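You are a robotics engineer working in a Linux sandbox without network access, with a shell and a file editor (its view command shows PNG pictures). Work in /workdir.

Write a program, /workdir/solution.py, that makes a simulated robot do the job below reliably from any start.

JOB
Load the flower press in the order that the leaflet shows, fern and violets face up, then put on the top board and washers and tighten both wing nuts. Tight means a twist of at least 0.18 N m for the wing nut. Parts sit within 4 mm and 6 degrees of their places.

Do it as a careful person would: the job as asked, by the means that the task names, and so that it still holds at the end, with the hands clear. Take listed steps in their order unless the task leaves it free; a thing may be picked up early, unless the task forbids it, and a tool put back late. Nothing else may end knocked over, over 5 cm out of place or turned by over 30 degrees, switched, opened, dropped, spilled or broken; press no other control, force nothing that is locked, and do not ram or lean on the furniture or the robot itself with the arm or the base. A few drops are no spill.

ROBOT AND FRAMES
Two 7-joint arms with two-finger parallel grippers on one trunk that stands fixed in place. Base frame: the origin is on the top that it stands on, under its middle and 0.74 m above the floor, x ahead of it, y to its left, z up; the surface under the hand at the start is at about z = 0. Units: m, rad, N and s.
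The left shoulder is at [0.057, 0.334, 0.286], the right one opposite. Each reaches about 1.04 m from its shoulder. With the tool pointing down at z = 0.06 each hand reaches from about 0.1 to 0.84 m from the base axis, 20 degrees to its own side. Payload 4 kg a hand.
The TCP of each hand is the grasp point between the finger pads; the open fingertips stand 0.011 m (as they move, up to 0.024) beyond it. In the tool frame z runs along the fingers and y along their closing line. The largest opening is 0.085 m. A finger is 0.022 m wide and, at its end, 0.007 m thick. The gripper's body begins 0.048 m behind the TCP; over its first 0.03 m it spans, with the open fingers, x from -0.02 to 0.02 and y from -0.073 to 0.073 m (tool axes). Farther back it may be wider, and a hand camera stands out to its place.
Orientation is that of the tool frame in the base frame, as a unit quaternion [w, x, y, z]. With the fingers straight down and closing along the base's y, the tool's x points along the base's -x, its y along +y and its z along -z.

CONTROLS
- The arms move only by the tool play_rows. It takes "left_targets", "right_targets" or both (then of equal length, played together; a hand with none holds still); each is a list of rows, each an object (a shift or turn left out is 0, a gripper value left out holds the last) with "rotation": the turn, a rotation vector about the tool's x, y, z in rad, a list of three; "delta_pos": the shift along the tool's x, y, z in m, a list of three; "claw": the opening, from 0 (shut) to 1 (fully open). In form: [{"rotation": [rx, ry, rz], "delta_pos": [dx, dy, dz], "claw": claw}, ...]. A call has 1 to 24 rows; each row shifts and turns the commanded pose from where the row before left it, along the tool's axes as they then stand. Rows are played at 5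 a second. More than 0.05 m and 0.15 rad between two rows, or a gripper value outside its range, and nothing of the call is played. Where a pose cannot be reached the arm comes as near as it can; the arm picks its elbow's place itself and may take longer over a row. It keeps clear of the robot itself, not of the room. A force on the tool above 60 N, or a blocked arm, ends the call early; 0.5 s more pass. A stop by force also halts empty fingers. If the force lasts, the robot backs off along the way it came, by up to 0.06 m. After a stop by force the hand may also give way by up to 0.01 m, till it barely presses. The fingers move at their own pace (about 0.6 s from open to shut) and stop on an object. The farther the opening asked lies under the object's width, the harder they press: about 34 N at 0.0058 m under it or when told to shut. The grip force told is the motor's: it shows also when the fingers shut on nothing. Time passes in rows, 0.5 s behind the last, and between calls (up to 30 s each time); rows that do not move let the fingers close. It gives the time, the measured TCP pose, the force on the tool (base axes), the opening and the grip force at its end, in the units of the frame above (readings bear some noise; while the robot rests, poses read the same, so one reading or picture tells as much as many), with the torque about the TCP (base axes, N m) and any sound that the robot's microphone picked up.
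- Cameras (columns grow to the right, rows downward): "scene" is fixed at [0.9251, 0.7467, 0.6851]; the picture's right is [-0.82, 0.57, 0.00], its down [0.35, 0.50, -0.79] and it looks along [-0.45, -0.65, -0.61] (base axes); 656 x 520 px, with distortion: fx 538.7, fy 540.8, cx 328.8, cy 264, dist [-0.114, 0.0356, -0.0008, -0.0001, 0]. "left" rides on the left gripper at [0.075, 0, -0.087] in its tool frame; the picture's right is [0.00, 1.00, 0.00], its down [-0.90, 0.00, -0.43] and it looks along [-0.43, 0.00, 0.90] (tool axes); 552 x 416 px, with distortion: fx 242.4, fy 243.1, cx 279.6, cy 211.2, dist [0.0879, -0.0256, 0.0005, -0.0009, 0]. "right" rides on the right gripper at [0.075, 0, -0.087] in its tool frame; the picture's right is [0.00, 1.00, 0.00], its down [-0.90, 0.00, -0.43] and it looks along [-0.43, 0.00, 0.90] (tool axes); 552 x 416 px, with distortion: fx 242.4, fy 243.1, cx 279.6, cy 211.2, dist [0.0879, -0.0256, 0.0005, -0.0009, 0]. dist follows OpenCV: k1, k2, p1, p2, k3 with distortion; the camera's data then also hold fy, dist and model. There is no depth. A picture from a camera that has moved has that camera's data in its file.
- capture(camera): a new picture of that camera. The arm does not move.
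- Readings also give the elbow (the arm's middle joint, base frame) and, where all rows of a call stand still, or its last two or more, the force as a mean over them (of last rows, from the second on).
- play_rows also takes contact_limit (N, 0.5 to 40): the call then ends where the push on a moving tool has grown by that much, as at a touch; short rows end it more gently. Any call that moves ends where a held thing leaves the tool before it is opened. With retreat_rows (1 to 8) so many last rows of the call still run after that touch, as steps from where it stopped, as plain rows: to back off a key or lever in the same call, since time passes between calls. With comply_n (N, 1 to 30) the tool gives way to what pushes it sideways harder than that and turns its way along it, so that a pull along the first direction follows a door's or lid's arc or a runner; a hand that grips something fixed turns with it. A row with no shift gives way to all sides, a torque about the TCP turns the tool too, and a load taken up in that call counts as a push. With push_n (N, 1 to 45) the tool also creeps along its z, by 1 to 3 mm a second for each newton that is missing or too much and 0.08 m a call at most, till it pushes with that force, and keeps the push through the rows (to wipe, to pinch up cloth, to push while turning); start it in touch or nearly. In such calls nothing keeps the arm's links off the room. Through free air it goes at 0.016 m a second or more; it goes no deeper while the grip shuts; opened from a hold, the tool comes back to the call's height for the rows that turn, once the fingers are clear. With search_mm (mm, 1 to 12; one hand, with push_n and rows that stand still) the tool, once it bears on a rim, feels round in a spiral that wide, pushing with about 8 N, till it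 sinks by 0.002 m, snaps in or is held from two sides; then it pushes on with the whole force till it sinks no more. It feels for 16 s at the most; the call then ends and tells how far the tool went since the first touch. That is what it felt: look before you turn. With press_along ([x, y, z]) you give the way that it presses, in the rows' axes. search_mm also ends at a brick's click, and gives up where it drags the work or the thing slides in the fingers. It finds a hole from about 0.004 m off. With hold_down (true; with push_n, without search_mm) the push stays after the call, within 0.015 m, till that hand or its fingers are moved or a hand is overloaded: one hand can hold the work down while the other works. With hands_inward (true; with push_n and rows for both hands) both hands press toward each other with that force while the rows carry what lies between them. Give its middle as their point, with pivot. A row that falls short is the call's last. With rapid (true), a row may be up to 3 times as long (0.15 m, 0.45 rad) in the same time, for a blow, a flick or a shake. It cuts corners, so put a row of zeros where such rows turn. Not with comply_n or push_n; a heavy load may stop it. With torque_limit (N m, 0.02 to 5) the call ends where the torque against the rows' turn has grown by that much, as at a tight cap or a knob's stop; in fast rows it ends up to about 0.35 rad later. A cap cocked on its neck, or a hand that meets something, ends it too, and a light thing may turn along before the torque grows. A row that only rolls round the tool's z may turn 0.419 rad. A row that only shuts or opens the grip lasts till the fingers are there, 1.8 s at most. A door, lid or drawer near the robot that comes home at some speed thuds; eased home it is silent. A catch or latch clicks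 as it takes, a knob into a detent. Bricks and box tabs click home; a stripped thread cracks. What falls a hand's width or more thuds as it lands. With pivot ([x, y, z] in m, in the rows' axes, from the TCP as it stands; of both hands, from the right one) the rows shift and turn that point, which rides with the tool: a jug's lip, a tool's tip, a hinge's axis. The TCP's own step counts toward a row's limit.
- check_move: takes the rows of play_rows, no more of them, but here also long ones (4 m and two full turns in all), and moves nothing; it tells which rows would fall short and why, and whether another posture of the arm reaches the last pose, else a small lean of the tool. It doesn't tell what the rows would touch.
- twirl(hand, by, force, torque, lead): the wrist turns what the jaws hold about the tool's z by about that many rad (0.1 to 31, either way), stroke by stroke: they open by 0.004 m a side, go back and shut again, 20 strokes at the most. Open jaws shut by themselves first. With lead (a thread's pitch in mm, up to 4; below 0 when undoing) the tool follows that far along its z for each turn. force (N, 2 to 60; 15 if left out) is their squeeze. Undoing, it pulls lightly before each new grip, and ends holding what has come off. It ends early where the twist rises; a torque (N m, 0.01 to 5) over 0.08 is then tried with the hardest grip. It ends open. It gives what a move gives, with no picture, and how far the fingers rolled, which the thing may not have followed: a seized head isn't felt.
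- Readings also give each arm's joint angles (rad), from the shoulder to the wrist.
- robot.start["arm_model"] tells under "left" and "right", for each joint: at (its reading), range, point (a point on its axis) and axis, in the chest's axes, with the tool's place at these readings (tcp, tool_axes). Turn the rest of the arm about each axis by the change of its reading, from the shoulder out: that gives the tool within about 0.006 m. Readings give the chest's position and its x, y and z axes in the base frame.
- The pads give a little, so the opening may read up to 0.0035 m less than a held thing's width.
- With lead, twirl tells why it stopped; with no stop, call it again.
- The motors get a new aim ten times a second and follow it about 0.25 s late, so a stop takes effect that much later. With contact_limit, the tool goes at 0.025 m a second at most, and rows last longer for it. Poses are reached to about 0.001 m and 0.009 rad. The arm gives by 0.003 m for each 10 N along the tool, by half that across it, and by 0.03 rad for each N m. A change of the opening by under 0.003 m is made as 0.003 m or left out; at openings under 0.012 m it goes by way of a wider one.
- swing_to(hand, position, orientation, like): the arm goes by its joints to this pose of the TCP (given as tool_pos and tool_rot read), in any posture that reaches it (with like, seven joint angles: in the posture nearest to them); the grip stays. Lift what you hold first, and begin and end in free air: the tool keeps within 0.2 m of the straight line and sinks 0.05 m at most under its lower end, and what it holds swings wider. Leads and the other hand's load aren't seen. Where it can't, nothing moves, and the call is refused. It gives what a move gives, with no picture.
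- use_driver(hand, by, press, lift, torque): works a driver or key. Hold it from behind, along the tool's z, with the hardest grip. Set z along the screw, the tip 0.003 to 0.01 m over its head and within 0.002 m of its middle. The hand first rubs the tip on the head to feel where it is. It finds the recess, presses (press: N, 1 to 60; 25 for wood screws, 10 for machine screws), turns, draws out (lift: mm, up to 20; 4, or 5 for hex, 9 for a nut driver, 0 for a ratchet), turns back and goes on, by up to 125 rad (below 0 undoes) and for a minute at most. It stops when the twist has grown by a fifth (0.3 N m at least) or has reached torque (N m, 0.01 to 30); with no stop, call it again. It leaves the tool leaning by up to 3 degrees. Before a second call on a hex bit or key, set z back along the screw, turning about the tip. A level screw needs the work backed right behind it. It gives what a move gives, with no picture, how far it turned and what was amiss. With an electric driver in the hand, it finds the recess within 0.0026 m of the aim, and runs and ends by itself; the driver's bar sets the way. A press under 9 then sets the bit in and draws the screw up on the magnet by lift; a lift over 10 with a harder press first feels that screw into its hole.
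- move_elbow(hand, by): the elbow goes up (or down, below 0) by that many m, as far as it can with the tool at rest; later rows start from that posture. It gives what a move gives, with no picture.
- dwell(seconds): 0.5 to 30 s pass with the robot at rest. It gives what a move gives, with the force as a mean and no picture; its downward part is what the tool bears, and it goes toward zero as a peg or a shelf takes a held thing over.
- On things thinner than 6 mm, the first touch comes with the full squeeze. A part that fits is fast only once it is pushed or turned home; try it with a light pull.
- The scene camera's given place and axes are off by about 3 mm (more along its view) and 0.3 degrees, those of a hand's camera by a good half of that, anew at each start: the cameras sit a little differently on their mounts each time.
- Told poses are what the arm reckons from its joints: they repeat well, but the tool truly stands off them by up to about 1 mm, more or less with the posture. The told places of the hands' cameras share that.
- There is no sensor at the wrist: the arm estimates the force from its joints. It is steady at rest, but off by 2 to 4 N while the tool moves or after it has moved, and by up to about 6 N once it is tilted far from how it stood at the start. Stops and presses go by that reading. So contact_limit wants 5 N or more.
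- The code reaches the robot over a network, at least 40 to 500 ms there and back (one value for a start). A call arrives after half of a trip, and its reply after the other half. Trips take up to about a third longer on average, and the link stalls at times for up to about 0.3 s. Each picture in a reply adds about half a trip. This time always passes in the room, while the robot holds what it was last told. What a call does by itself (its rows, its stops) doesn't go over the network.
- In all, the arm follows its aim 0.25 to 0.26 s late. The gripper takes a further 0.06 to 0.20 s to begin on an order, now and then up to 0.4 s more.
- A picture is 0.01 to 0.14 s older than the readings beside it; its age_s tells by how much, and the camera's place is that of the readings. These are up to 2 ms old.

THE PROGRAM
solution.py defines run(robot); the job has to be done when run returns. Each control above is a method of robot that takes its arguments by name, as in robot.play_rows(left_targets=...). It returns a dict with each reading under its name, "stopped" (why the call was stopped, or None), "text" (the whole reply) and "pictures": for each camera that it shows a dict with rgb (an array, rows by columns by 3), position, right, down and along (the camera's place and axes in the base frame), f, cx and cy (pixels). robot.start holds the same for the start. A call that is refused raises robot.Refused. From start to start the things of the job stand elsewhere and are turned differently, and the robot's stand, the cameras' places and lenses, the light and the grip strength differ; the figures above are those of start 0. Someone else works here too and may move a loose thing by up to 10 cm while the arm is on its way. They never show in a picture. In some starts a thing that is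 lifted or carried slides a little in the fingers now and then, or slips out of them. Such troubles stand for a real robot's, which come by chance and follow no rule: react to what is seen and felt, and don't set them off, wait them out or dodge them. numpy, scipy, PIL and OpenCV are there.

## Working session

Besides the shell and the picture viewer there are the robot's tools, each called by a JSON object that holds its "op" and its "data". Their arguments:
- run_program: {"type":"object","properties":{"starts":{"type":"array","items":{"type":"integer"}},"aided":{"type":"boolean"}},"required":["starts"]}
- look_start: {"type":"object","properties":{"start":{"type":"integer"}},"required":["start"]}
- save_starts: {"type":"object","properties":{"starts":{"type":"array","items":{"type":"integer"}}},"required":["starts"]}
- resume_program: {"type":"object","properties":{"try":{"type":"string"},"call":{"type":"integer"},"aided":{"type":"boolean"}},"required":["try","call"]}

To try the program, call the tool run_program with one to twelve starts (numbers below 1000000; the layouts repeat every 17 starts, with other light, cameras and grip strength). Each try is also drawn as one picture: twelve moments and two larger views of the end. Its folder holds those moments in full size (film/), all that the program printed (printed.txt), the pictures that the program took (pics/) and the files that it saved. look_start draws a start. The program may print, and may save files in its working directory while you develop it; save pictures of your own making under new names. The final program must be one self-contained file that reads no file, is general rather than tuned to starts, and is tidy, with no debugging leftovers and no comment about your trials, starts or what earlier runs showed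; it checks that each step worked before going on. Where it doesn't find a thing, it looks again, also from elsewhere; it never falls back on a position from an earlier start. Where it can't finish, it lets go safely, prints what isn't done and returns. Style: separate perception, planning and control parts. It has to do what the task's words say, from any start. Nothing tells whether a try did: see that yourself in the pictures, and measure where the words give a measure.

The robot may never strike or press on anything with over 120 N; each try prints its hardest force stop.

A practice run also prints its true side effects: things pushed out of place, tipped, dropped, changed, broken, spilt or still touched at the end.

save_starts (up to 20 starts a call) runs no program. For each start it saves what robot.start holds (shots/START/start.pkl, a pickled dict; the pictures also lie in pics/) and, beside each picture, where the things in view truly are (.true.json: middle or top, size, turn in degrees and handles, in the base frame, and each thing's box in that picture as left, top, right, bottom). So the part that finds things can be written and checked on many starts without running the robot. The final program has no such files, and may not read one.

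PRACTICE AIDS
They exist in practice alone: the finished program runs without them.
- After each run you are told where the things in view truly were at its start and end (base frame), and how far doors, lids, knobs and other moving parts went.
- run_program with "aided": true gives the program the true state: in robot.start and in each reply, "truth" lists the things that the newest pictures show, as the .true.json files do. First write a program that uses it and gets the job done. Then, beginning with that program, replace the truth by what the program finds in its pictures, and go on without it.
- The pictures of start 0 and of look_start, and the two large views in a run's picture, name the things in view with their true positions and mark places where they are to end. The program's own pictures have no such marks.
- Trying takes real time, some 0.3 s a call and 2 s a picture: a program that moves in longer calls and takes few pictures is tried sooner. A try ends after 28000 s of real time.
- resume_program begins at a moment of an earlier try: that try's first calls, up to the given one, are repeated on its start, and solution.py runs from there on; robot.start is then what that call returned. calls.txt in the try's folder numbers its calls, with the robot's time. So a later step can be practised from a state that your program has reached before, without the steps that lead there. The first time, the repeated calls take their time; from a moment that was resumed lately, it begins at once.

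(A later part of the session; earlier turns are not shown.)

{"op": "run_program", "data": {"starts": [2,5,9,13,15,8], "aided": true}}

```text
start 2: the program ran to its end; ended at 71 s after 49 calls; force stops 0; side effects: none; picture: runs/010_start2/film.png
truly, at the start (base frame, m): press base middle [0.403, 0.021, 0.032], turned 135.0 degrees; vent card middle [0.671, -0.053, 0.016], turned 132.0 degrees; fern blotter middle [0.225, 0.178, 0.015], turned 135.0 degrees; cover blotter middle [0.549, -0.163, 0.015], turned 132.0 degrees; vent card middle [0.488, -0.217, 0.016], turned 132.0 degrees; violet blotter middle [0.61, -0.108, 0.015], turned 132.0 degrees; cover blotter middle [0.34, 0.295, 0.015], turned 135.0 degrees; vent card middle [0.282, 0.236, 0.016], turned 135.0 degrees; top board middle [0.167, 0.119, 0.02], turned 135.0 degrees; washer middle [0.639, -0.261, 0.015], turned 132.0 degrees; washer middle [0.13, 0.272, 0.015], turned 135.0 degrees; wing nut middle [0.703, -0.243, 0.007], turned -84.0 degrees; wing nut middle [0.026, 0.235, 0.007], turned -76.0 degrees; flower press leaflet middle [0.259, -0.231, 0.133], turned 133.0 degrees; left sheet rack middle [0.597, -0.154, 0.009], turned 132.0 degrees; right sheet rack middle [0.235, 0.225, 0.009], turned 135.0 degrees
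truly, at the end (base frame, m): press base middle [0.403, 0.021, 0.032], turned 135.0 degrees; vent card middle [0.671, -0.053, 0.016], turned 132.0 degrees; fern blotter middle [0.225, 0.178, 0.015], turned 135.0 degrees; cover blotter middle [0.549, -0.163, 0.015], turned 132.0 degrees; vent card middle [0.488, -0.217, 0.016], turned 132.0 degrees; violet blotter middle [0.61, -0.108, 0.015], turned 132.0 degrees; cover blotter middle [0.34, 0.295, 0.015], turned 135.0 degrees; vent card middle [0.282, 0.236, 0.016], turned 135.0 degrees; top board middle [0.167, 0.119, 0.02], turned 135.0 degrees; washer middle [0.639, -0.261, 0.015], turned 132.0 degrees; washer middle [0.13, 0.272, 0.015], turned 135.0 degrees; wing nut middle [0.703, -0.243, 0.007], turned -84.0 degrees; wing nut middle [0.026, 0.235, 0.007], turned -76.0 degrees; moisture meter middle [-0.013, 0.719, 0.17], turned -45.0 degrees; copper watering jug middle [0.093, 0.915, 0.223], turned 155.0 degrees
w': -84.0, 'tilt': 90, 'foot_top_z': [-0.005, 0.018]}, {'name': 'wing nut', 'centre': [0.026, 0.235, 0.007], 'size': [0.036, 0.014, 0.019], 'yaw': -76.0, 'tilt': 90, 'foot_top_z': [0.0, 0.014]}, {'name': 'flower press leaflet', 'centre': [0.259, -0.231, 0.133], 'size': [0.42, 0.193, 0.265], 'yaw': 133.0, 'tilt': 0, 'foot_top_z': [0.0, 0.265]}, {'name': 'left sheet rack', 'centre': [0.597, -0.154, 0.009], 'size': [0.26, 0.316, 0.018], 'yaw': 132.0, 'tilt': 0, 'foot_top_z': [0.0, 0.018]}, {'name': 'right sheet rack', 'centre': [0.235, 0.225, 0.009], 'size': [0.26, 0.316, 0.018], 'yaw': 135.0, 'tilt': 0, 'foot_top_z': [0.0, 0.018]}], 'pictures': {}}
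park right [ 0.32 -0.61  0.36 -1.8   0.    0.  ] None t 6.6 roll 0.98 1.0 [-0.8  0.2  0.   1.5 -0.   1.5  2.2]
survey left [0.24 0.25 0.3  1.4  0.44 0.  ] None t 9.2 roll 0.67 1.04 [-1.4 -0.3 -0.8  2.1 -0.5  1.6  2.5]
press left [ 0.38 -0.    0.1   3.93  0.44  0.  ] None t 17.8 roll 4.3 5.36 [-1.4 -1.1 -1.9  1.7 -0.6  1.  -1.2]
press left [0.42 0.04 0.1  7.07 0.44 0.  ] None t 23.6 roll 0.67 0.88 [-2.6 -0.7 -2.8  1.6 -0.7  1.1  2.5]
press left [0.42 0.01 0.13 2.36 0.   0.  ] None t 26.8 roll 2.42 3.1 [-1.8 -0.8 -2.1  1.6 -0.8  1.1  0.7]
wing nut left [0.01 0.21 0.05 4.19 0.44 0.  ] None t 31.6 roll 4.82 6.27 [-0.3 -1.2 -1.7  2.4 -0.9  1.2 -1.7]
NO VIEW wing nut left 0
NO VIEW wing nut left 0
park left [0.32 0.61 0.36 4.19 0.   0.  ] None t 36.6 roll 3.2 3.38 [-0.2  0.2  0.8  1.5 -0.1  1.5 -0.1]
survey right [ 0.58 -0.18  0.3   4.19  0.44  0.  ] None t 40.4 roll 2.09 2.0 [-0.1  0.4 -0.3  1.5 -0.3  1.   1. ]
NO VIEW press right 0
press right [0.42 0.04 0.1  7.07 0.44 0.  ] None t 47.5 roll 5.88 0.01 [ 1.1  1.2  1.   0.9 -0.7  1.8 -2.7]
press right [0.42 0.01 0.13 2.36 0.   0.  ] None t 50.6 roll 4.29 4.69 [ 1.2  0.7  0.6  1.6 -0.5  1.  -1.1]
wing nut right [ 0.68 -0.22  0.05  2.44  0.44  0.  ] None t 53.2 roll 3.94 4.67 [ 0.7  1.   0.7  1.5 -0.3  0.6 -0.8]
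wing nut right [ 0.7  -0.24  0.06  2.44 -0.2   0.  ] None t 55.1 roll 3.75 3.88 [ 0.2  1.2  0.4  0.7 -0.5  1.5 -0.6]
wing nut right [ 0.7  -0.24  0.06  1.4  -0.2   0.  ] None t 57.4 roll 4.57 4.83 [ 0.2  1.   0.5  1.1 -0.7  1.2 -1.4]
washer right [ 0.63 -0.24  0.06  2.09  0.2   0.  ] None t 59.6 roll 4.18 4.61 [ 0.6  0.9  0.6  1.4 -0.3  0.8 -1. ]
washer right [0.15 0.25 0.05 5.24 0.44 0.  ] None t 65.2 roll 2.6 1.63 [ 0.9  0.9 -0.6  1.7  0.4  0.4  0.5]
park right [ 0.32 -0.61  0.36 -1.05  0.    0.  ] None t 71.3 roll 0.27 0.24 [-1.   0.2 -0.2  1.5  0.   1.5  2.9]

start 5: the program ran to its end; ended at 100 s after 56 calls; force stops 0; side effects: none; picture: runs/010_start5/film.png
truly, at the start (base frame, m): press base middle [0.418, -0.006, 0.032], turned 112.0 degrees; vent card middle [0.353, -0.261, 0.016], turned 43.0 degrees; fern blotter middle [0.599, 0.203, 0.015], turned 48.0 degrees; cover blotter middle [0.242, -0.141, 0.015], turned 43.0 degrees; vent card middle [0.186, -0.08, 0.016], turned 43.0 degrees; violet blotter middle [0.298, -0.201, 0.015], turned 43.0 degrees; cover blotter middle [0.722, 0.094, 0.015], turned 48.0 degrees; vent card middle [0.66, 0.149, 0.016], turned 48.0 degrees; top board middle [0.538, 0.258, 0.02], turned 48.0 degrees; washer middle [0.144, -0.233, 0.015], turned 43.0 degrees; washer middle [0.689, 0.303, 0.015], turned 48.0 degrees; wing nut middle [0.199, -0.291, 0.016], turned 133.0 degrees; wing nut middle [0.749, 0.249, 0.016], turned 138.0 degrees; right sheet rack middle [0.647, 0.195, 0.009], turned 48.0 degrees; flower press leaflet middle [0.227, 0.2, 0.133], turned 42.0 degrees; left sheet rack middle [0.251, -0.188, 0.009], turned 43.0 degrees
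truly, at the end (base frame, m): press base middle [0.418, -0.006, 0.032], turned 112.0 degrees; vent card middle [0.353, -0.261, 0.016], turned 43.0 degrees; fern blotter middle [0.599, 0.203, 0.015], turned 48.0 degrees; cover blotter middle [0.242, -0.141, 0.015], turned 43.0 degrees; vent card middle [0.186, -0.08, 0.016], turned 43.0 degrees; violet blotter middle [0.298, -0.201, 0.015], turned 43.0 degrees; cover blotter middle [0.722, 0.094, 0.015], turned 48.0 degrees; vent card middle [0.66, 0.149, 0.016], turned 48.0 degrees; top board middle [0.538, 0.258, 0.02], turned 48.0 degrees; washer middle [0.144, -0.233, 0.015], turned 43.0 degrees; washer middle [0.689, 0.303, 0.015], turned 48.0 degrees; wing nut middle [0.199, -0.291, 0.016], turned 133.0 degrees; wing nut middle [0.749, 0.249, 0.016], turned 138.0 degrees
6, 0.025]}, {'name': 'right sheet rack', 'centre': [0.647, 0.195, 0.009], 'size': [0.26, 0.316, 0.018], 'yaw': 48.0, 'tilt': 0, 'foot_top_z': [0.0, 0.018]}, {'name': 'flower press leaflet', 'centre': [0.227, 0.2, 0.133], 'size': [0.42, 0.193, 0.265], 'yaw': 42.0, 'tilt': 0, 'foot_top_z': [0.0, 0.265]}, {'name': 'left sheet rack', 'centre': [0.251, -0.188, 0.009], 'size': [0.26, 0.316, 0.018], 'yaw': 43.0, 'tilt': 0, 'foot_top_z': [0.0, 0.018]}], 'pictures': {}}
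park right [ 0.32 -0.61  0.36 -1.8   0.    0.  ] None t 9.3 roll 1.08 1.0 [-1.2  0.2 -0.4  1.5  0.1  1.5  2.1]
survey left [0.63 0.22 0.3  2.09 0.44 0.  ] None t 14.3 roll 2.2 1.94 [-0.3  0.6 -0.6  1.3 -0.1  1.1  0.9]
press left [ 0.39 -0.02  0.1   3.53  0.44  0.  ] None t 19.3 roll 4.28 5.12 [ 1.6  0.8  0.9  1.8 -0.3  0.6 -1.1]
press left [0.45 0.01 0.1  6.67 0.44 0.  ] None t 26.1 roll 1.03 0.73 [ 0.2  0.9 -0.5  1.3  0.1  1.2  2.1]
press left [ 0.43 -0.02  0.13  1.95  0.    0.  ] None t 30.3 roll 2.68 2.73 [ 0.8  0.6  0.1  1.5 -0.1  1.   0.5]
wing nut left [ 0.2  -0.26  0.06  1.4   0.44  0.  ] None t 33.7 roll 2.53 2.04 [ 1.   0.8 -0.3  1.7 -0.1  0.3  0.6]
wing nut left [ 0.2  -0.29  0.07  1.4  -0.2   0.  ] None t 37.7 roll 2.78 2.79 [1.4 1.2 0.  0.7 0.  1.5 0.4]
wing nut left [ 0.2  -0.29  0.07  2.44 -0.2   0.  ] None t 41.0 roll 3.67 3.72 [ 1.3  1.1  0.1  0.7 -0.2  1.5 -0.5]
wing nut left [0.73 0.23 0.06 3.84 0.44 0.  ] None t 46.5 roll 3.93 4.52 [ 0.6  1.   0.7  1.3 -0.3  0.7 -0.8]
wing nut left [ 0.75  0.25  0.07  4.54 -0.2   0.  ] None t 49.9 roll 4.38 4.53 [ 0.2  1.2  0.5  0.6 -0.7  1.5 -1.2]
wing nut left [ 0.75  0.25  0.07  5.59 -0.2   0.  ] None t 53.4 roll 5.24 5.59 [ 0.3  1.1  0.7  1.  -0.8  1.1 -2.1]
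washer left [ 0.14 -0.21  0.06  1.75  0.2   0.  ] None t 61.6 roll 3.34 3.18 [ 1.3  0.7 -0.1  1.7  0.2  0.5 -0.2]
washer left [0.67 0.28 0.05 3.84 0.44 0.  ] None t 67.5 roll 3.94 4.66 [ 0.6  0.9  0.6  1.6 -0.2  0.5 -0.8]
park left [0.32 0.61 0.36 3.84 0.   0.  ] None t 72.8 roll 2.89 3.04 [-0.2  0.2  0.7  1.5 -0.1  1.5  0.2]
survey right [ 0.26 -0.22  0.3   4.89  0.44  0.  ] None t 76.5 roll 0.94 1.18 [-1.  -0.2 -0.7  2.1 -0.5  1.4  2.2]
NO VIEW press right 0
press right [0.45 0.01 0.1  6.67 0.44 0.  ] None t 90.0 roll 5.95 0.24 [-2.1 -1.3 -1.8  1.  -1.1  2.  -2.8]
press right [ 0.43 -0.02  0.13  1.95  0.    0.  ] None t 94.2 roll 4.21 5.03 [-1.8 -0.9 -1.9  1.6 -0.9  1.3 -1.1]
park right [ 0.32 -0.61  0.36 -4.33  0.    0.  ] None t 99.4 roll 3.01 3.52 [-3.1 -0.4 -1.7  1.5 -0.4  1.6  0.1]

start 9: the program ran to its end; ended at 85 s after 58 calls; force stops 0; side effects: none; picture: runs/010_start9/film.png
truly, at the start (base frame, m): press base middle [0.45, 0.08, 0.032], turned 90.0 degrees; vent card middle [0.596, -0.163, 0.016], turned 88.0 degrees; fern blotter middle [0.439, 0.325, 0.015], turned 93.0 degrees; cover blotter middle [0.432, -0.158, 0.015], turned 88.0 degrees; vent card middle [0.35, -0.156, 0.016], turned 88.0 degrees; violet blotter middle [0.514, -0.161, 0.015], turned 88.0 degrees; cover blotter middle [0.602, 0.335, 0.015], turned 93.0 degrees; vent card middle [0.52, 0.33, 0.016], turned 93.0 degrees; top board middle [0.357, 0.32, 0.02], turned 93.0 degrees; washer middle [0.429, -0.292, 0.015], turned 88.0 degrees; washer middle [0.432, 0.459, 0.015], turned 93.0 degrees; wing nut middle [0.469, -0.33, 0.007], turned -115.0 degrees; wing nut middle [0.39, 0.48, 0.008], turned -9.0 degrees; left sheet rack middle [0.472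, -0.186, 0.009], turned 88.0 degrees; right sheet rack middle [0.478, 0.354, 0.009], turned 93.0 degrees; flower press leaflet middle [0.183, 0.013, 0.133], turned 95.0 degrees
truly, at the end (base frame, m): press base middle [0.45, 0.08, 0.032], turned 90.0 degrees; vent card middle [0.596, -0.163, 0.016], turned 88.0 degrees; fern blotter middle [0.439, 0.325, 0.015], turned 93.0 degrees; cover blotter middle [0.432, -0.158, 0.015], turned 88.0 degrees; vent card middle [0.35, -0.156, 0.016], turned 88.0 degrees; violet blotter middle [0.514, -0.161, 0.015], turned 88.0 degrees; cover blotter middle [0.602, 0.335, 0.015], turned 93.0 degrees; vent card middle [0.52, 0.33, 0.016], turned 93.0 degrees; top board middle [0.357, 0.32, 0.02], turned 93.0 degrees; washer middle [0.429, -0.292, 0.015], turned 88.0 degrees; washer middle [0.432, 0.459, 0.015], turned 93.0 degrees; wing nut middle [0.469, -0.33, 0.007], turned -115.0 degrees; wing nut middle [0.39, 0.48, 0.008], turned -9.0 degrees
], 'size': [0.26, 0.316, 0.018], 'yaw': 88.0, 'tilt': 0, 'foot_top_z': [0.0, 0.018]}, {'name': 'right sheet rack', 'centre': [0.478, 0.354, 0.009], 'size': [0.26, 0.316, 0.018], 'yaw': 93.0, 'tilt': 0, 'foot_top_z': [0.0, 0.018]}, {'name': 'flower press leaflet', 'centre': [0.183, 0.013, 0.133], 'size': [0.42, 0.193, 0.265], 'yaw': 95.0, 'tilt': 0, 'foot_top_z': [0.0, 0.265]}], 'pictures': {}}
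park right [ 0.32 -0.61  0.36 -1.8   0.    0.  ] None t 14.3 roll 0.98 1.0 [-0.8  0.2  0.   1.5 -0.   1.5  2.2]
survey left [0.46 0.39 0.29 5.24 0.2  0.  ] None t 17.2 roll 5.55 5.27 [-0.6  0.4 -0.8  1.5  0.5  1.5 -2.4]
press left [0.42 0.08 0.1  3.14 0.44 0.  ] None t 21.6 roll 5.27 4.96 [ 0.1  0.7 -1.   2.2  1.5  0.9 -2.1]
press left [0.48 0.08 0.1  6.28 0.44 0.  ] None t 27.9 roll 1.23 0.37 [-0.   1.5 -1.7  1.2  1.1  1.9  1.9]
press left [0.45 0.06 0.13 1.57 0.   0.  ] None t 31.4 roll 3.07 2.18 [-0.1  1.1 -1.4  1.6  1.1  1.4  0.1]
wing nut left [0.37 0.49 0.05 2.44 0.2  0.  ] None t 34.5 roll 3.1 1.29 [-1.5  1.2 -1.5  2.2  1.3  1.1  0. ]
wing nut left [ 0.39  0.48  0.06  3.49 -0.2   0.  ] None t 37.4 roll 4.03 3.09 [-1.1  1.1 -1.2  1.9  1.   1.2 -0.9]
wing nut left [ 0.39  0.48  0.06  4.89 -0.2   0.  ] None t 40.5 roll 5.12 4.04 [-1.2  0.9 -1.   2.   0.8  0.8 -2. ]
washer left [0.44 0.44 0.06 4.89 0.2  0.  ] None t 42.3 roll 5.65 5.1 [-0.7  0.7 -0.8  2.   1.   0.9 -2.5]
park left [0.32 0.61 0.36 1.8  0.   0.  ] None t 48.0 roll 1.85 1.0 [-1.7  0.8 -1.9  1.5  0.8  1.8  1.3]
survey right [ 0.47 -0.21  0.3   4.54  0.44  0.  ] None t 51.7 roll 1.58 1.52 [-0.3  0.2 -0.3  1.7 -0.4  1.1  1.6]
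press right [0.42 0.08 0.1  3.14 0.44 0.  ] None t 55.2 roll 3.73 4.76 [ 1.6  0.8  0.9  1.8 -0.5  0.6 -0.6]
press right [0.48 0.08 0.1  6.28 0.44 0.  ] None t 61.3 roll 0.75 0.62 [ 0.5  1.2 -0.4  0.7  0.1  1.7  2.4]
press right [0.45 0.1  0.13 4.71 0.   0.  ] None t 65.5 roll 2.34 2.4 [ 0.9  0.8  0.1  1.2 -0.1  1.1  0.8]
wing nut right [ 0.45 -0.34  0.05  3.84  0.2   0.  ] None t 69.6 roll 1.84 1.83 [-0.2  0.6 -0.   2.2 -0.5  0.3  1.3]
wing nut right [ 0.47 -0.33  0.06  4.89 -0.2   0.  ] None t 73.3 roll 1.67 1.87 [0.3 0.6 0.2 2.  0.2 0.5 1.5]
wing nut right [ 0.47 -0.33  0.06  2.79 -0.2   0.  ] None t 77.4 roll 2.96 3.4 [ 0.3  0.8  0.6  1.8 -0.5  1.   0.2]
washer right [ 0.42 -0.31  0.06  4.19  0.2   0.  ] None t 80.8 roll 1.59 1.51 [-0.2  0.5 -0.1  2.2 -0.4  0.4  1.6]
park right [ 0.32 -0.61  0.36 -2.09  0.    0.  ] None t 84.6 roll 1.23 1.29 [-0.6  0.2  0.3  1.5 -0.   1.5  1.9]

start 13: the program ran to its end; ended at 98 s after 55 calls; force stops 0; side effects: none; picture: runs/010_start13/film.png
truly, at the start (base frame, m): press base middle [0.445, 0.021, 0.032], turned 45.0 degrees; vent card middle [0.375, -0.248, 0.016], turned 41.0 degrees; fern blotter middle [0.603, 0.183, 0.015], turned 43.0 degrees; cover blotter middle [0.266, -0.125, 0.015], turned 41.0 degrees; vent card middle [0.212, -0.063, 0.016], turned 41.0 degrees; violet blotter middle [0.321, -0.186, 0.015], turned 41.0 degrees; cover blotter middle [0.714, 0.062, 0.015], turned 43.0 degrees; vent card middle [0.659, 0.122, 0.016], turned 43.0 degrees; top board middle [0.547, 0.243, 0.02], turned 43.0 degrees; washer middle [0.166, -0.214, 0.015], turned 41.0 degrees; washer middle [0.702, 0.273, 0.015], turned 43.0 degrees; wing nut middle [0.207, -0.277, 0.012], turned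 117.0 degrees; wing nut middle [0.756, 0.214, 0.016], turned 133.0 degrees; flower press leaflet middle [0.235, 0.207, 0.133], turned 43.0 degrees; right sheet rack middle [0.65, 0.17, 0.009], turned 43.0 degrees; left sheet rack middle [0.274, -0.173, 0.009], turned 41.0 degrees
truly, at the end (base frame, m): press base middle [0.445, 0.021, 0.032], turned 45.0 degrees; vent card middle [0.375, -0.248, 0.016], turned 41.0 degrees; fern blotter middle [0.603, 0.183, 0.015], turned 43.0 degrees; cover blotter middle [0.266, -0.125, 0.015], turned 41.0 degrees; vent card middle [0.212, -0.063, 0.016], turned 41.0 degrees; violet blotter middle [0.321, -0.186, 0.015], turned 41.0 degrees; cover blotter middle [0.714, 0.062, 0.015], turned 43.0 degrees; vent card middle [0.659, 0.122, 0.016], turned 43.0 degrees; top board middle [0.547, 0.243, 0.02], turned 43.0 degrees; washer middle [0.166, -0.214, 0.015], turned 41.0 degrees; washer middle [0.702, 0.273, 0.015], turned 43.0 degrees; wing nut middle [0.207, -0.277, 0.012], turned 117.0 degrees; wing nut middle [0.756, 0.214, 0.016], turned 133.0 degrees
06, 0.025]}, {'name': 'flower press leaflet', 'centre': [0.235, 0.207, 0.133], 'size': [0.42, 0.193, 0.265], 'yaw': 43.0, 'tilt': 0, 'foot_top_z': [0.0, 0.265]}, {'name': 'right sheet rack', 'centre': [0.65, 0.17, 0.009], 'size': [0.26, 0.316, 0.018], 'yaw': 43.0, 'tilt': 0, 'foot_top_z': [0.0, 0.018]}, {'name': 'left sheet rack', 'centre': [0.274, -0.173, 0.009], 'size': [0.26, 0.316, 0.018], 'yaw': 41.0, 'tilt': 0, 'foot_top_z': [0.0, 0.018]}], 'pictures': {}}
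park right [ 0.32 -0.61  0.36 -1.8   0.    0.  ] None t 8.3 roll 1.05 1.0 [-1.1  0.2 -0.3  1.5  0.1  1.5  2.1]
survey left [0.64 0.2  0.3  2.09 0.44 0.  ] None t 13.2 roll 2.36 1.99 [-0.4  0.6 -0.8  1.3  0.1  1.1  0.8]
NO VIEW press left 0
press left [ 0.47 -0.    0.1   5.5   0.44  0.  ] None t 20.1 roll 0.35 6.21 [ 0.4  1.2 -1.   0.9  0.8  1.8  2.8]
press left [0.43 0.01 0.13 0.79 0.   0.  ] None t 24.2 roll 2.03 1.51 [ 0.2  0.8 -0.8  1.6  0.6  1.1  1.1]
wing nut left [ 0.22 -0.25  0.05  1.05  0.44  0.  ] None t 27.7 roll 2.56 1.62 [ 0.7  1.  -0.8  1.6  0.5  0.5  0.6]
wing nut left [ 0.21 -0.28  0.06  1.4  -0.2   0.  ] None t 30.8 roll 2.92 2.78 [ 1.3  1.2 -0.4  0.7  0.4  1.5  0.2]
wing nut left [ 0.21 -0.28  0.06  2.44 -0.2   0.  ] None t 34.3 roll 3.8 3.69 [ 1.2  1.1 -0.3  0.8  0.1  1.4 -0.7]
wing nut left [0.73 0.19 0.06 3.84 0.44 0.  ] None t 39.6 roll 4.31 4.55 [ 0.5  1.   0.3  1.2  0.2  0.8 -1.2]
wing nut left [ 0.76  0.21  0.07  4.89 -0.2   0.  ] None t 44.0 roll 4.84 4.91 [ 0.1  1.2  0.2  0.7 -0.4  1.3 -1.7]
wing nut left [ 0.76  0.21  0.07  5.93 -0.2   0.  ] None t 47.4 roll 5.82 6.06 [ 0.3  1.1  0.4  1.  -0.5  1.  -2.7]
washer left [ 0.16 -0.2   0.06  2.09  0.2   0.  ] None t 55.6 roll 4.0 3.64 [ 1.2  0.8 -0.3  1.7  0.6  0.6 -0.9]
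washer left [0.68 0.25 0.05 3.84 0.44 0.  ] None t 61.0 roll 4.38 4.65 [ 0.5  0.9  0.3  1.5  0.3  0.6 -1.2]
park left [0.32 0.61 0.36 3.84 0.   0.  ] None t 66.3 roll 2.99 3.04 [-0.6  0.2  0.2  1.5 -0.   1.5  0.2]
survey right [ 0.28 -0.2   0.3   4.89  0.44  0.  ] None t 69.8 roll 1.12 1.25 [-0.8 -0.1 -0.7  2.1 -0.5  1.3  2. ]
press right [0.42 0.04 0.1  2.36 0.44 0.  ] None t 80.2 roll 4.78 5.26 [ 1.4  0.9  0.7  1.5 -0.1  1.  -1.6]
press right [ 0.47 -0.    0.1   5.5   0.44  0.  ] None t 87.9 roll 1.63 0.98 [-0.   1.  -1.   1.4  0.4  1.1  1.5]
press right [0.46 0.03 0.13 3.93 0.   0.  ] None t 92.9 roll 3.27 3.09 [ 0.6  0.7 -0.3  1.4  0.2  1.  -0.1]
park right [ 0.32 -0.61  0.36 -2.36  0.    0.  ] None t 97.9 roll 1.5 1.54 [-0.7  0.2  0.2  1.5 -0.   1.5  1.6]

start 15: the program ran to its end; ended at 76 s after 57 calls; force stops 0; side effects: none; picture: runs/010_start15/film.png
truly, at the start (base frame, m): press base middle [0.45, -0.02, 0.032], turned 90.0 degrees; vent card middle [0.581, -0.263, 0.016], turned 90.0 degrees; fern blotter middle [0.428, 0.233, 0.015], turned 87.0 degrees; cover blotter middle [0.417, -0.261, 0.015], turned 90.0 degrees; vent card middle [0.335, -0.261, 0.016], turned 90.0 degrees; violet blotter middle [0.499, -0.262, 0.015], turned 90.0 degrees; cover blotter middle [0.592, 0.224, 0.015], turned 87.0 degrees; vent card middle [0.51, 0.228, 0.016], turned 87.0 degrees; top board middle [0.346, 0.237, 0.02], turned 87.0 degrees; washer middle [0.417, -0.395, 0.015], turned 90.0 degrees; washer middle [0.436, 0.367, 0.015], turned 87.0 degrees; wing nut middle [0.507, -0.427, 0.008], turned -11.0 degrees; wing nut middle [0.516, 0.362, 0.016], turned 177.0 degrees; left sheet rack middle [0.458, -0.288, 0.009],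 turned 90.0 degrees; right sheet rack middle [0.47, 0.257, 0.009], turned 87.0 degrees; flower press leaflet middle [0.171, -0.013, 0.133], turned 93.0 degrees
truly, at the end (base frame, m): press base middle [0.45, -0.02, 0.032], turned 90.0 degrees; vent card middle [0.581, -0.263, 0.016], turned 90.0 degrees; fern blotter middle [0.428, 0.233, 0.015], turned 87.0 degrees; cover blotter middle [0.417, -0.261, 0.015], turned 90.0 degrees; vent card middle [0.335, -0.261, 0.016], turned 90.0 degrees; violet blotter middle [0.499, -0.262, 0.015], turned 90.0 degrees; cover blotter middle [0.592, 0.224, 0.015], turned 87.0 degrees; vent card middle [0.51, 0.228, 0.016], turned 87.0 degrees; top board middle [0.346, 0.237, 0.02], turned 87.0 degrees; washer middle [0.417, -0.395, 0.015], turned 90.0 degrees; washer middle [0.436, 0.367, 0.015], turned 87.0 degrees; wing nut middle [0.507, -0.427, 0.008], turned -11.0 degrees; wing nut middle [0.516, 0.362, 0.016], turned 177.0 degrees
18], 'yaw': 90.0, 'tilt': 0, 'foot_top_z': [0.0, 0.018]}, {'name': 'right sheet rack', 'centre': [0.47, 0.257, 0.009], 'size': [0.26, 0.316, 0.018], 'yaw': 87.0, 'tilt': 0, 'foot_top_z': [0.0, 0.018]}, {'name': 'flower press leaflet', 'centre': [0.171, -0.013, 0.133], 'size': [0.42, 0.193, 0.265], 'yaw': 93.0, 'tilt': 0, 'foot_top_z': [0.0, 0.265]}], 'pictures': {}}
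park right [ 0.32 -0.61  0.36 -1.8   0.    0.  ] None t 7.8 roll 1.1 1.0 [-1.3  0.2 -0.6  1.5  0.1  1.5  2. ]
survey left [0.46 0.28 0.3  2.09 0.44 0.  ] None t 11.2 roll 1.71 1.67 [-0.5  0.1 -0.3  1.9 -0.4  1.   1.4]
press left [ 0.42 -0.02  0.1   3.14  0.44  0.  ] None t 14.8 roll 3.93 4.82 [ 1.5  0.7  0.7  1.9 -0.2  0.4 -0.8]
press left [ 0.48 -0.02  0.1   6.28  0.44  0.  ] None t 21.4 roll 0.79 0.52 [ 0.3  1.1 -0.6  0.9  0.3  1.6  2.3]
press left [ 0.45 -0.04  0.13  1.57  0.    0.  ] None t 25.6 roll 2.4 2.32 [ 0.7  0.7 -0.1  1.4  0.1  1.   0.7]
wing nut left [0.5  0.36 0.06 3.14 0.2  0.  ] None t 29.5 roll 2.75 3.01 [ 0.   0.6  0.1  2.1 -0.3  0.3  0.4]
wing nut left [ 0.52  0.36  0.07  2.09 -0.2   0.  ] None t 32.4 roll 2.23 2.29 [0.1 0.7 0.1 1.7 0.2 0.8 0.9]
wing nut left [ 0.52  0.36  0.07  1.05 -0.2   0.  ] None t 35.0 roll 1.53 1.39 [-0.1  0.6 -0.2  1.9  0.5  0.6  1.6]
washer left [0.42 0.38 0.06 2.44 0.2  0.  ] None t 38.4 roll 1.98 1.68 [-0.4  0.5 -0.2  2.2 -0.2  0.3  1.2]
park left [0.32 0.61 0.36 2.44 0.   0.  ] None t 41.2 roll 1.63 1.64 [-0.8  0.2  0.   1.5 -0.   1.5  1.5]
survey right [ 0.44 -0.31  0.3   4.19  0.44  0.  ] None t 43.8 roll 1.72 1.6 [-1.   0.2 -0.8  1.9 -0.4  1.   1.4]
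press right [ 0.42 -0.02  0.1   3.14  0.44  0.  ] None t 47.8 roll 4.19 4.88 [ 1.3  0.6  0.6  2.   0.2  0.3 -1. ]
press right [ 0.48 -0.02  0.1   6.28  0.44  0.  ] None t 55.0 roll 0.65 0.45 [ 0.3  1.  -0.4  1.   0.1  1.5  2.5]
press right [ 0.45 -0.    0.13  4.71  0.    0.  ] None t 59.2 roll 2.2 2.27 [ 0.8  0.6  0.1  1.5 -0.1  1.   0.9]
wing nut right [ 0.49 -0.43  0.05  3.49  0.2   0.  ] None t 63.1 roll 1.93 2.17 [-0.2  0.6  0.2  2.  -0.6  0.4  1.2]
wing nut right [ 0.51 -0.43  0.06  4.54 -0.2   0.  ] None t 66.0 roll 1.68 1.92 [0.1 0.7 0.3 1.8 0.1 0.7 1.5]
wing nut right [ 0.51 -0.43  0.06  5.59 -0.2   0.  ] None t 69.4 roll 0.89 0.83 [-0.2  0.6 -0.1  2.   0.4  0.4  2.2]
washer right [ 0.42 -0.41  0.06  4.89  0.2   0.  ] None t 72.0 roll 0.96 0.8 [-0.5  0.6 -0.2  2.  -0.1  0.6  2.2]
park right [ 0.32 -0.61  0.36 -1.4   0.    0.  ] None t 75.6 roll 0.59 0.59 [-0.9  0.2 -0.1  1.5  0.   1.5  2.5]

start 8: the program ran to its end; ended at 85 s after 56 calls; force stops 0; side effects: none; picture: runs/010_start8/film.png
truly, at the start (base frame, m): press base middle [0.426, -0.018, 0.032], turned 110.0 degrees; vent card middle [0.374, -0.245, 0.016], turned 45.0 degrees; fern blotter middle [0.604, 0.223, 0.015], turned 40.0 degrees; cover blotter middle [0.258, -0.129, 0.015], turned 45.0 degrees; vent card middle [0.2, -0.071, 0.016], turned 45.0 degrees; violet blotter middle [0.316, -0.187, 0.015], turned 45.0 degrees; cover blotter middle [0.71, 0.097, 0.015], turned 40.0 degrees; vent card middle [0.657, 0.16, 0.016], turned 40.0 degrees; top board middle [0.552, 0.286, 0.02], turned 40.0 degrees; washer middle [0.164, -0.225, 0.015], turned 45.0 degrees; washer middle [0.707, 0.308, 0.015], turned 40.0 degrees; wing nut middle [0.215, -0.327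, 0.007], turned -93.0 degrees; wing nut middle [0.759, 0.247, 0.016], turned 130.0 degrees; flower press leaflet middle [0.274, 0.24, 0.133], turned 45.0 degrees; left sheet rack middle [0.269, -0.177, 0.009], turned 45.0 degrees; right sheet rack middle [0.651, 0.208, 0.009], turned 40.0 degrees
truly, at the end (base frame, m): press base middle [0.426, -0.018, 0.032], turned 110.0 degrees; vent card middle [0.374, -0.245, 0.016], turned 45.0 degrees; fern blotter middle [0.604, 0.223, 0.015], turned 40.0 degrees; cover blotter middle [0.258, -0.129, 0.015], turned 45.0 degrees; vent card middle [0.2, -0.071, 0.016], turned 45.0 degrees; violet blotter middle [0.316, -0.187, 0.015], turned 45.0 degrees; cover blotter middle [0.71, 0.097, 0.015], turned 40.0 degrees; vent card middle [0.657, 0.16, 0.016], turned 40.0 degrees; top board middle [0.552, 0.286, 0.02], turned 40.0 degrees; washer middle [0.164, -0.225, 0.015], turned 45.0 degrees; washer middle [0.707, 0.308, 0.015], turned 40.0 degrees; wing nut middle [0.215, -0.327, 0.007], turned -93.0 degrees; wing nut middle [0.759, 0.247, 0.016], turned 130.0 degrees
: 'flower press leaflet', 'centre': [0.274, 0.24, 0.133], 'size': [0.42, 0.193, 0.265], 'yaw': 45.0, 'tilt': 0, 'foot_top_z': [0.0, 0.265]}, {'name': 'left sheet rack', 'centre': [0.269, -0.177, 0.009], 'size': [0.26, 0.316, 0.018], 'yaw': 45.0, 'tilt': 0, 'foot_top_z': [0.0, 0.018]}, {'name': 'right sheet rack', 'centre': [0.651, 0.208, 0.009], 'size': [0.26, 0.316, 0.018], 'yaw': 40.0, 'tilt': 0, 'foot_top_z': [0.0, 0.018]}], 'pictures': {}}
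park right [ 0.32 -0.61  0.36 -1.8   0.    0.  ] None t 7.4 roll 1.06 0.99 [-1.1  0.2 -0.4  1.5  0.1  1.5  2.1]
survey left [0.64 0.23 0.3  2.09 0.44 0.  ] None t 11.3 roll 1.98 1.93 [-0.1  0.5 -0.2  1.3 -0.3  1.1  1.2]
press left [ 0.4  -0.03  0.1   3.49  0.44  0.  ] None t 15.4 roll 4.07 5.08 [ 1.7  0.9  1.   1.8 -0.5  0.7 -0.9]
press left [ 0.45 -0.01  0.1   6.63  0.44  0.  ] None t 21.9 roll 0.88 0.73 [ 0.4  0.9 -0.3  1.2 -0.1  1.3  2.3]
press left [ 0.43 -0.04  0.13  1.92  0.    0.  ] None t 26.0 roll 2.5 2.69 [ 1.   0.7  0.3  1.5 -0.2  1.   0.6]
wing nut left [ 0.23 -0.3   0.05  1.05  0.44  0.  ] None t 28.6 roll 1.93 1.74 [ 1.   0.9 -0.2  1.4 -0.3  0.6  1.2]
wing nut left [ 0.21 -0.33  0.06  3.14 -0.2   0.  ] None t 32.8 roll 4.19 4.35 [ 1.4  1.2  0.5  0.7 -0.6  1.4 -1.1]
wing nut left [ 0.21 -0.33  0.06  4.19 -0.2   0.  ] None t 35.5 roll 5.01 5.37 [ 1.6  1.1  0.7  1.1 -0.9  1.1 -1.9]
wing nut left [0.74 0.23 0.06 3.84 0.44 0.  ] None t 40.8 roll 3.84 4.51 [ 0.7  1.1  0.8  1.2 -0.5  0.8 -0.7]
wing nut left [ 0.76  0.25  0.07  4.89 -0.2   0.  ] None t 44.3 roll 4.64 4.86 [ 0.2  1.2  0.7  0.7 -0.9  1.4 -1.5]
wing nut left [ 0.76  0.25  0.07  5.93 -0.2   0.  ] None t 46.8 roll 5.56 6.0 [ 0.4  1.2  0.9  1.  -1.   1.2 -2.4]
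washer left [ 0.15 -0.21  0.06  2.09  0.2   0.  ] None t 54.0 roll 3.52 3.66 [ 1.5  0.7  0.1  1.7 -0.   0.5 -0.4]
washer left [0.68 0.29 0.05 3.84 0.44 0.  ] None t 58.5 roll 3.82 4.58 [ 0.6  0.9  0.7  1.5 -0.3  0.5 -0.7]
park left [0.32 0.61 0.36 3.84 0.   0.  ] None t 62.8 roll 2.86 3.04 [-0.2  0.2  0.8  1.5 -0.1  1.5  0.3]
survey right [ 0.27 -0.21  0.3   4.89  0.44  0.  ] None t 66.3 roll 1.05 1.21 [-0.9 -0.1 -0.7  2.1 -0.5  1.4  2.1]
NO VIEW press right 0
press right [ 0.45 -0.01  0.1   6.63  0.44  0.  ] None t 77.5 roll 5.95 0.24 [-2.1 -1.3 -1.8  1.  -1.1  2.  -2.8]
press right [ 0.43 -0.04  0.13  1.92  0.    0.  ] None t 80.8 roll 4.2 5.03 [-1.8 -0.9 -1.8  1.7 -0.9  1.3 -1.1]
park right [ 0.32 -0.61  0.36 -4.36  0.    0.  ] None t 84.9 roll 3.06 3.56 [-3.1 -0.4 -1.7  1.5 -0.4  1.6  0.1]
```

```bash
cd /workdir; for d in $(ls -d runs/* | tail -6); do echo $d $(stat -c '%y' $d/solution.py $d/printed.txt| cut -c12-19) $(tail -1 $d/calls.txt); done
```

```text
runs/010_start13 18:47:38 18:49:20 55 97.9 s play_rows
runs/010_start15 18:48:06 18:49:26 57 75.6 s play_rows
runs/010_start2 18:47:39 18:48:56 49 71.3 s play_rows
runs/010_start5 18:47:38 18:49:21 56 99.4 s play_rows
runs/010_start8 18:48:07 18:49:36 56 84.9 s play_rows
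runs/010_start9 18:47:38 18:49:07 58 84.6 s play_rows
```

```bash
cd /workdir; ls; ls dev src runs | head -80; cat src/00_common.py
```

```text
__pycache__
dev
pics
runs
shots
solution.py
src
start0
dev:
a.png
b.png
build.sh
exp1.py
leaf.py
lib0.py
m0.png
m1.png
m2.png
mont.py
sheet.py
tab.py
tab2.py
v1.py
v2.py
v3.py
v4.py

runs:
002_start1
003_start0
005_start0
006_start0
007_start0
008_start0
009_start0
010_start13
010_start15
010_start2
010_start5
010_start8
010_start9

src:
00_common.py
20_planning.py
30_control.py
"""Load a flower press as its leaflet shows and tighten both wing nuts.

The file has four parts: perception (pictures to poses), planning (reach, clearance, routes and
grasps), control (arm motions) and the job, which strings them together and checks every step.

Lengths are in metres and angles in radians. A tool pose is the vector (x, y, z, yaw, pitch, roll):
with all angles zero the fingers point straight down; a positive pitch lifts the hand's camera.
"""
import itertools
from dataclasses import dataclass, field

import cv2
import numpy as np
from scipy import ndimage
from scipy.optimize import linear_sum_assignment, minimize
from scipy.spatial.transform import Rotation

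# ======================================================================================
# Dimensions and small helpers
# ======================================================================================

BASE_SIZE = (0.196, 0.076, 0.020)
STUD_OFFSET = 0.072                 # from the middle of the press to each stud
STUD_RADIUS = 0.003
STUD_TOP = 0.063
HOLE_RADIUS = 0.004
RACK_SIZE = (0.260, 0.316, 0.006)   # the plate; its rails run along the second axis
RAIL_TOP = 0.014
LEAFLET_WIDTH, LEAFLET_LENGTH, LEAFLET_LEAN = 0.42, 0.305, np.radians(30)
LAYER_SIZE = {"vent card": (0.172, 0.050, 0.003),
              "fern blotter": (0.172, 0.050, 0.002),
              "violet blotter": (0.172, 0.050, 0.002),
              "cover blotter": (0.172, 0.050, 0.002),
              "top board": (0.196, 0.054, 0.012)}
WASHER_RADIUS, WASHER_BORE, WASHER_THICKNESS = 0.009, 0.0033, 0.0016
HUB_RADIUS, HUB_HEIGHT, NUT_BORE = 0.007, 0.010, 0.003
NUT_SPAN, NUT_HEIGHT, WING_THICKNESS = 0.036, 0.019, 0.003
WING_OUTLINE = np.array([(5.7, 1.8), (12.2, 4.3), (18.0, 12.0), (17.8, 17.0), (14.3, 19.0),
                         (9.3, 16.2), (5.7, 9.7)]) / 1000     # (out from the axis, up from the foot)
WING_TIP_HEIGHT = 0.0145            # middle of the flat on a wing's tip
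FREE_RUN = 0.007                    # a nut slides this far onto its stud before the thread takes
THREAD_PITCH = 0.001

SIDES = {"left": 1, "right": -1}
MAX_GAP = 0.085
PAD_HALF_WIDTH = 0.011
CAMERA_OFFSET = np.array([0.075, 0.0, -0.087])
CAMERA_AXIS = np.array([-0.43, 0.0, 0.903])
CAMERA_DOWN_PITCH = np.radians(25.5)
UP = np.array([0.0, 0.0, 1.0])


class Trouble(Exception):
    """A step did not work out; the caller may look again and retry it."""


def wrap(angle, period=2 * np.pi):
    return (angle + period / 2) % period - period / 2


def unit(vector):
    return vector / np.maximum(np.linalg.norm(vector, axis=-1, keepdims=True), 1e-12)


def heading(angle):
    return np.array([np.cos(angle), np.sin(angle), 0.0])


def turn(rotation_vector):
    return cv2.Rodrigues(np.asarray(rotation_vector, float))[0]


def turn_z(angle):
    c, s = np.cos(angle), np.sin(angle)
    return np.array([[c, -s, 0.0], [s, c, 0.0], [0.0, 0.0, 1.0]])


def tool_axes(pose):
    """The tool's x, y and z as columns, for one pose or for an array of poses."""
    return Rotation.from_euler("ZYX", np.asarray(pose, float)[..., 3:] + [0, np.pi, 0]).as_matrix()


def tool_pose(position, axes, near_yaw=0.0):
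    """The inverse of tool_axes, with the yaw on the branch nearest to near_yaw."""
    yaw, pitch, roll = Rotation.from_matrix(axes @ np.diag([-1.0, 1.0, -1.0])).as_euler("ZYX")
    return np.array([*position, near_yaw + wrap(yaw - near_yaw), pitch, -roll])


def shifted(pose, shift):
    return np.concatenate([pose[:3] + shift, pose[3:]])


def raised(pose, height):
    return shifted(pose, height * UP)


def fingertip_depth(gap):
    """How far the fingertips stand beyond the TCP at this opening."""
    return np.interp(gap, [0.0, 0.017, 0.036, 0.050, 0.064, 0.075, 0.085],
                     [0.0240, 0.0242, 0.0229, 0.0210, 0.0178, 0.0145, 0.0108])


@dataclass
class Body:
    """The pose of a thing: a point of it and its axes (as columns)."""
    position: np.ndarray
    axes: np.ndarray
    kind: str = ""
    score: float = 0.0

    @classmethod
    def level(cls, x, y, z, yaw, kind="", score=0.0):
        return cls(np.array([x, y, z], float), turn_z(yaw), kind, score)

    @property
    def yaw(self):
        return np.arctan2(self.axes[1, 0], self.axes[0, 0])

    @property
    def tilt(self):
        return np.arccos(np.clip(self.axes[2, 2], -1, 1))

    def to_world(self, points):
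        return self.position + np.asarray(points, float) @ self.axes.T

    def to_local(self, points):
        return (np.asarray(points, float) - self.position) @ self.axes

    def moved(self, shift, rotation_vector):
        """This pose after a shift and a turn, both given in its own axes."""
        return Body(self.to_world(shift), self.axes @ turn(rotation_vector), self.kind, self.score)

    def seen_from(self, frame):
        return Body(frame.to_local(self.position), frame.axes.T @ self.axes, self.kind, self.score)

    def carried_by(self, frame):
        return Body(frame.to_world(self.position), frame.axes @ self.axes, self.kind, self.score)


def tool_frame(pose):
    return Body(np.array(pose[:3]), tool_axes(pose))
```

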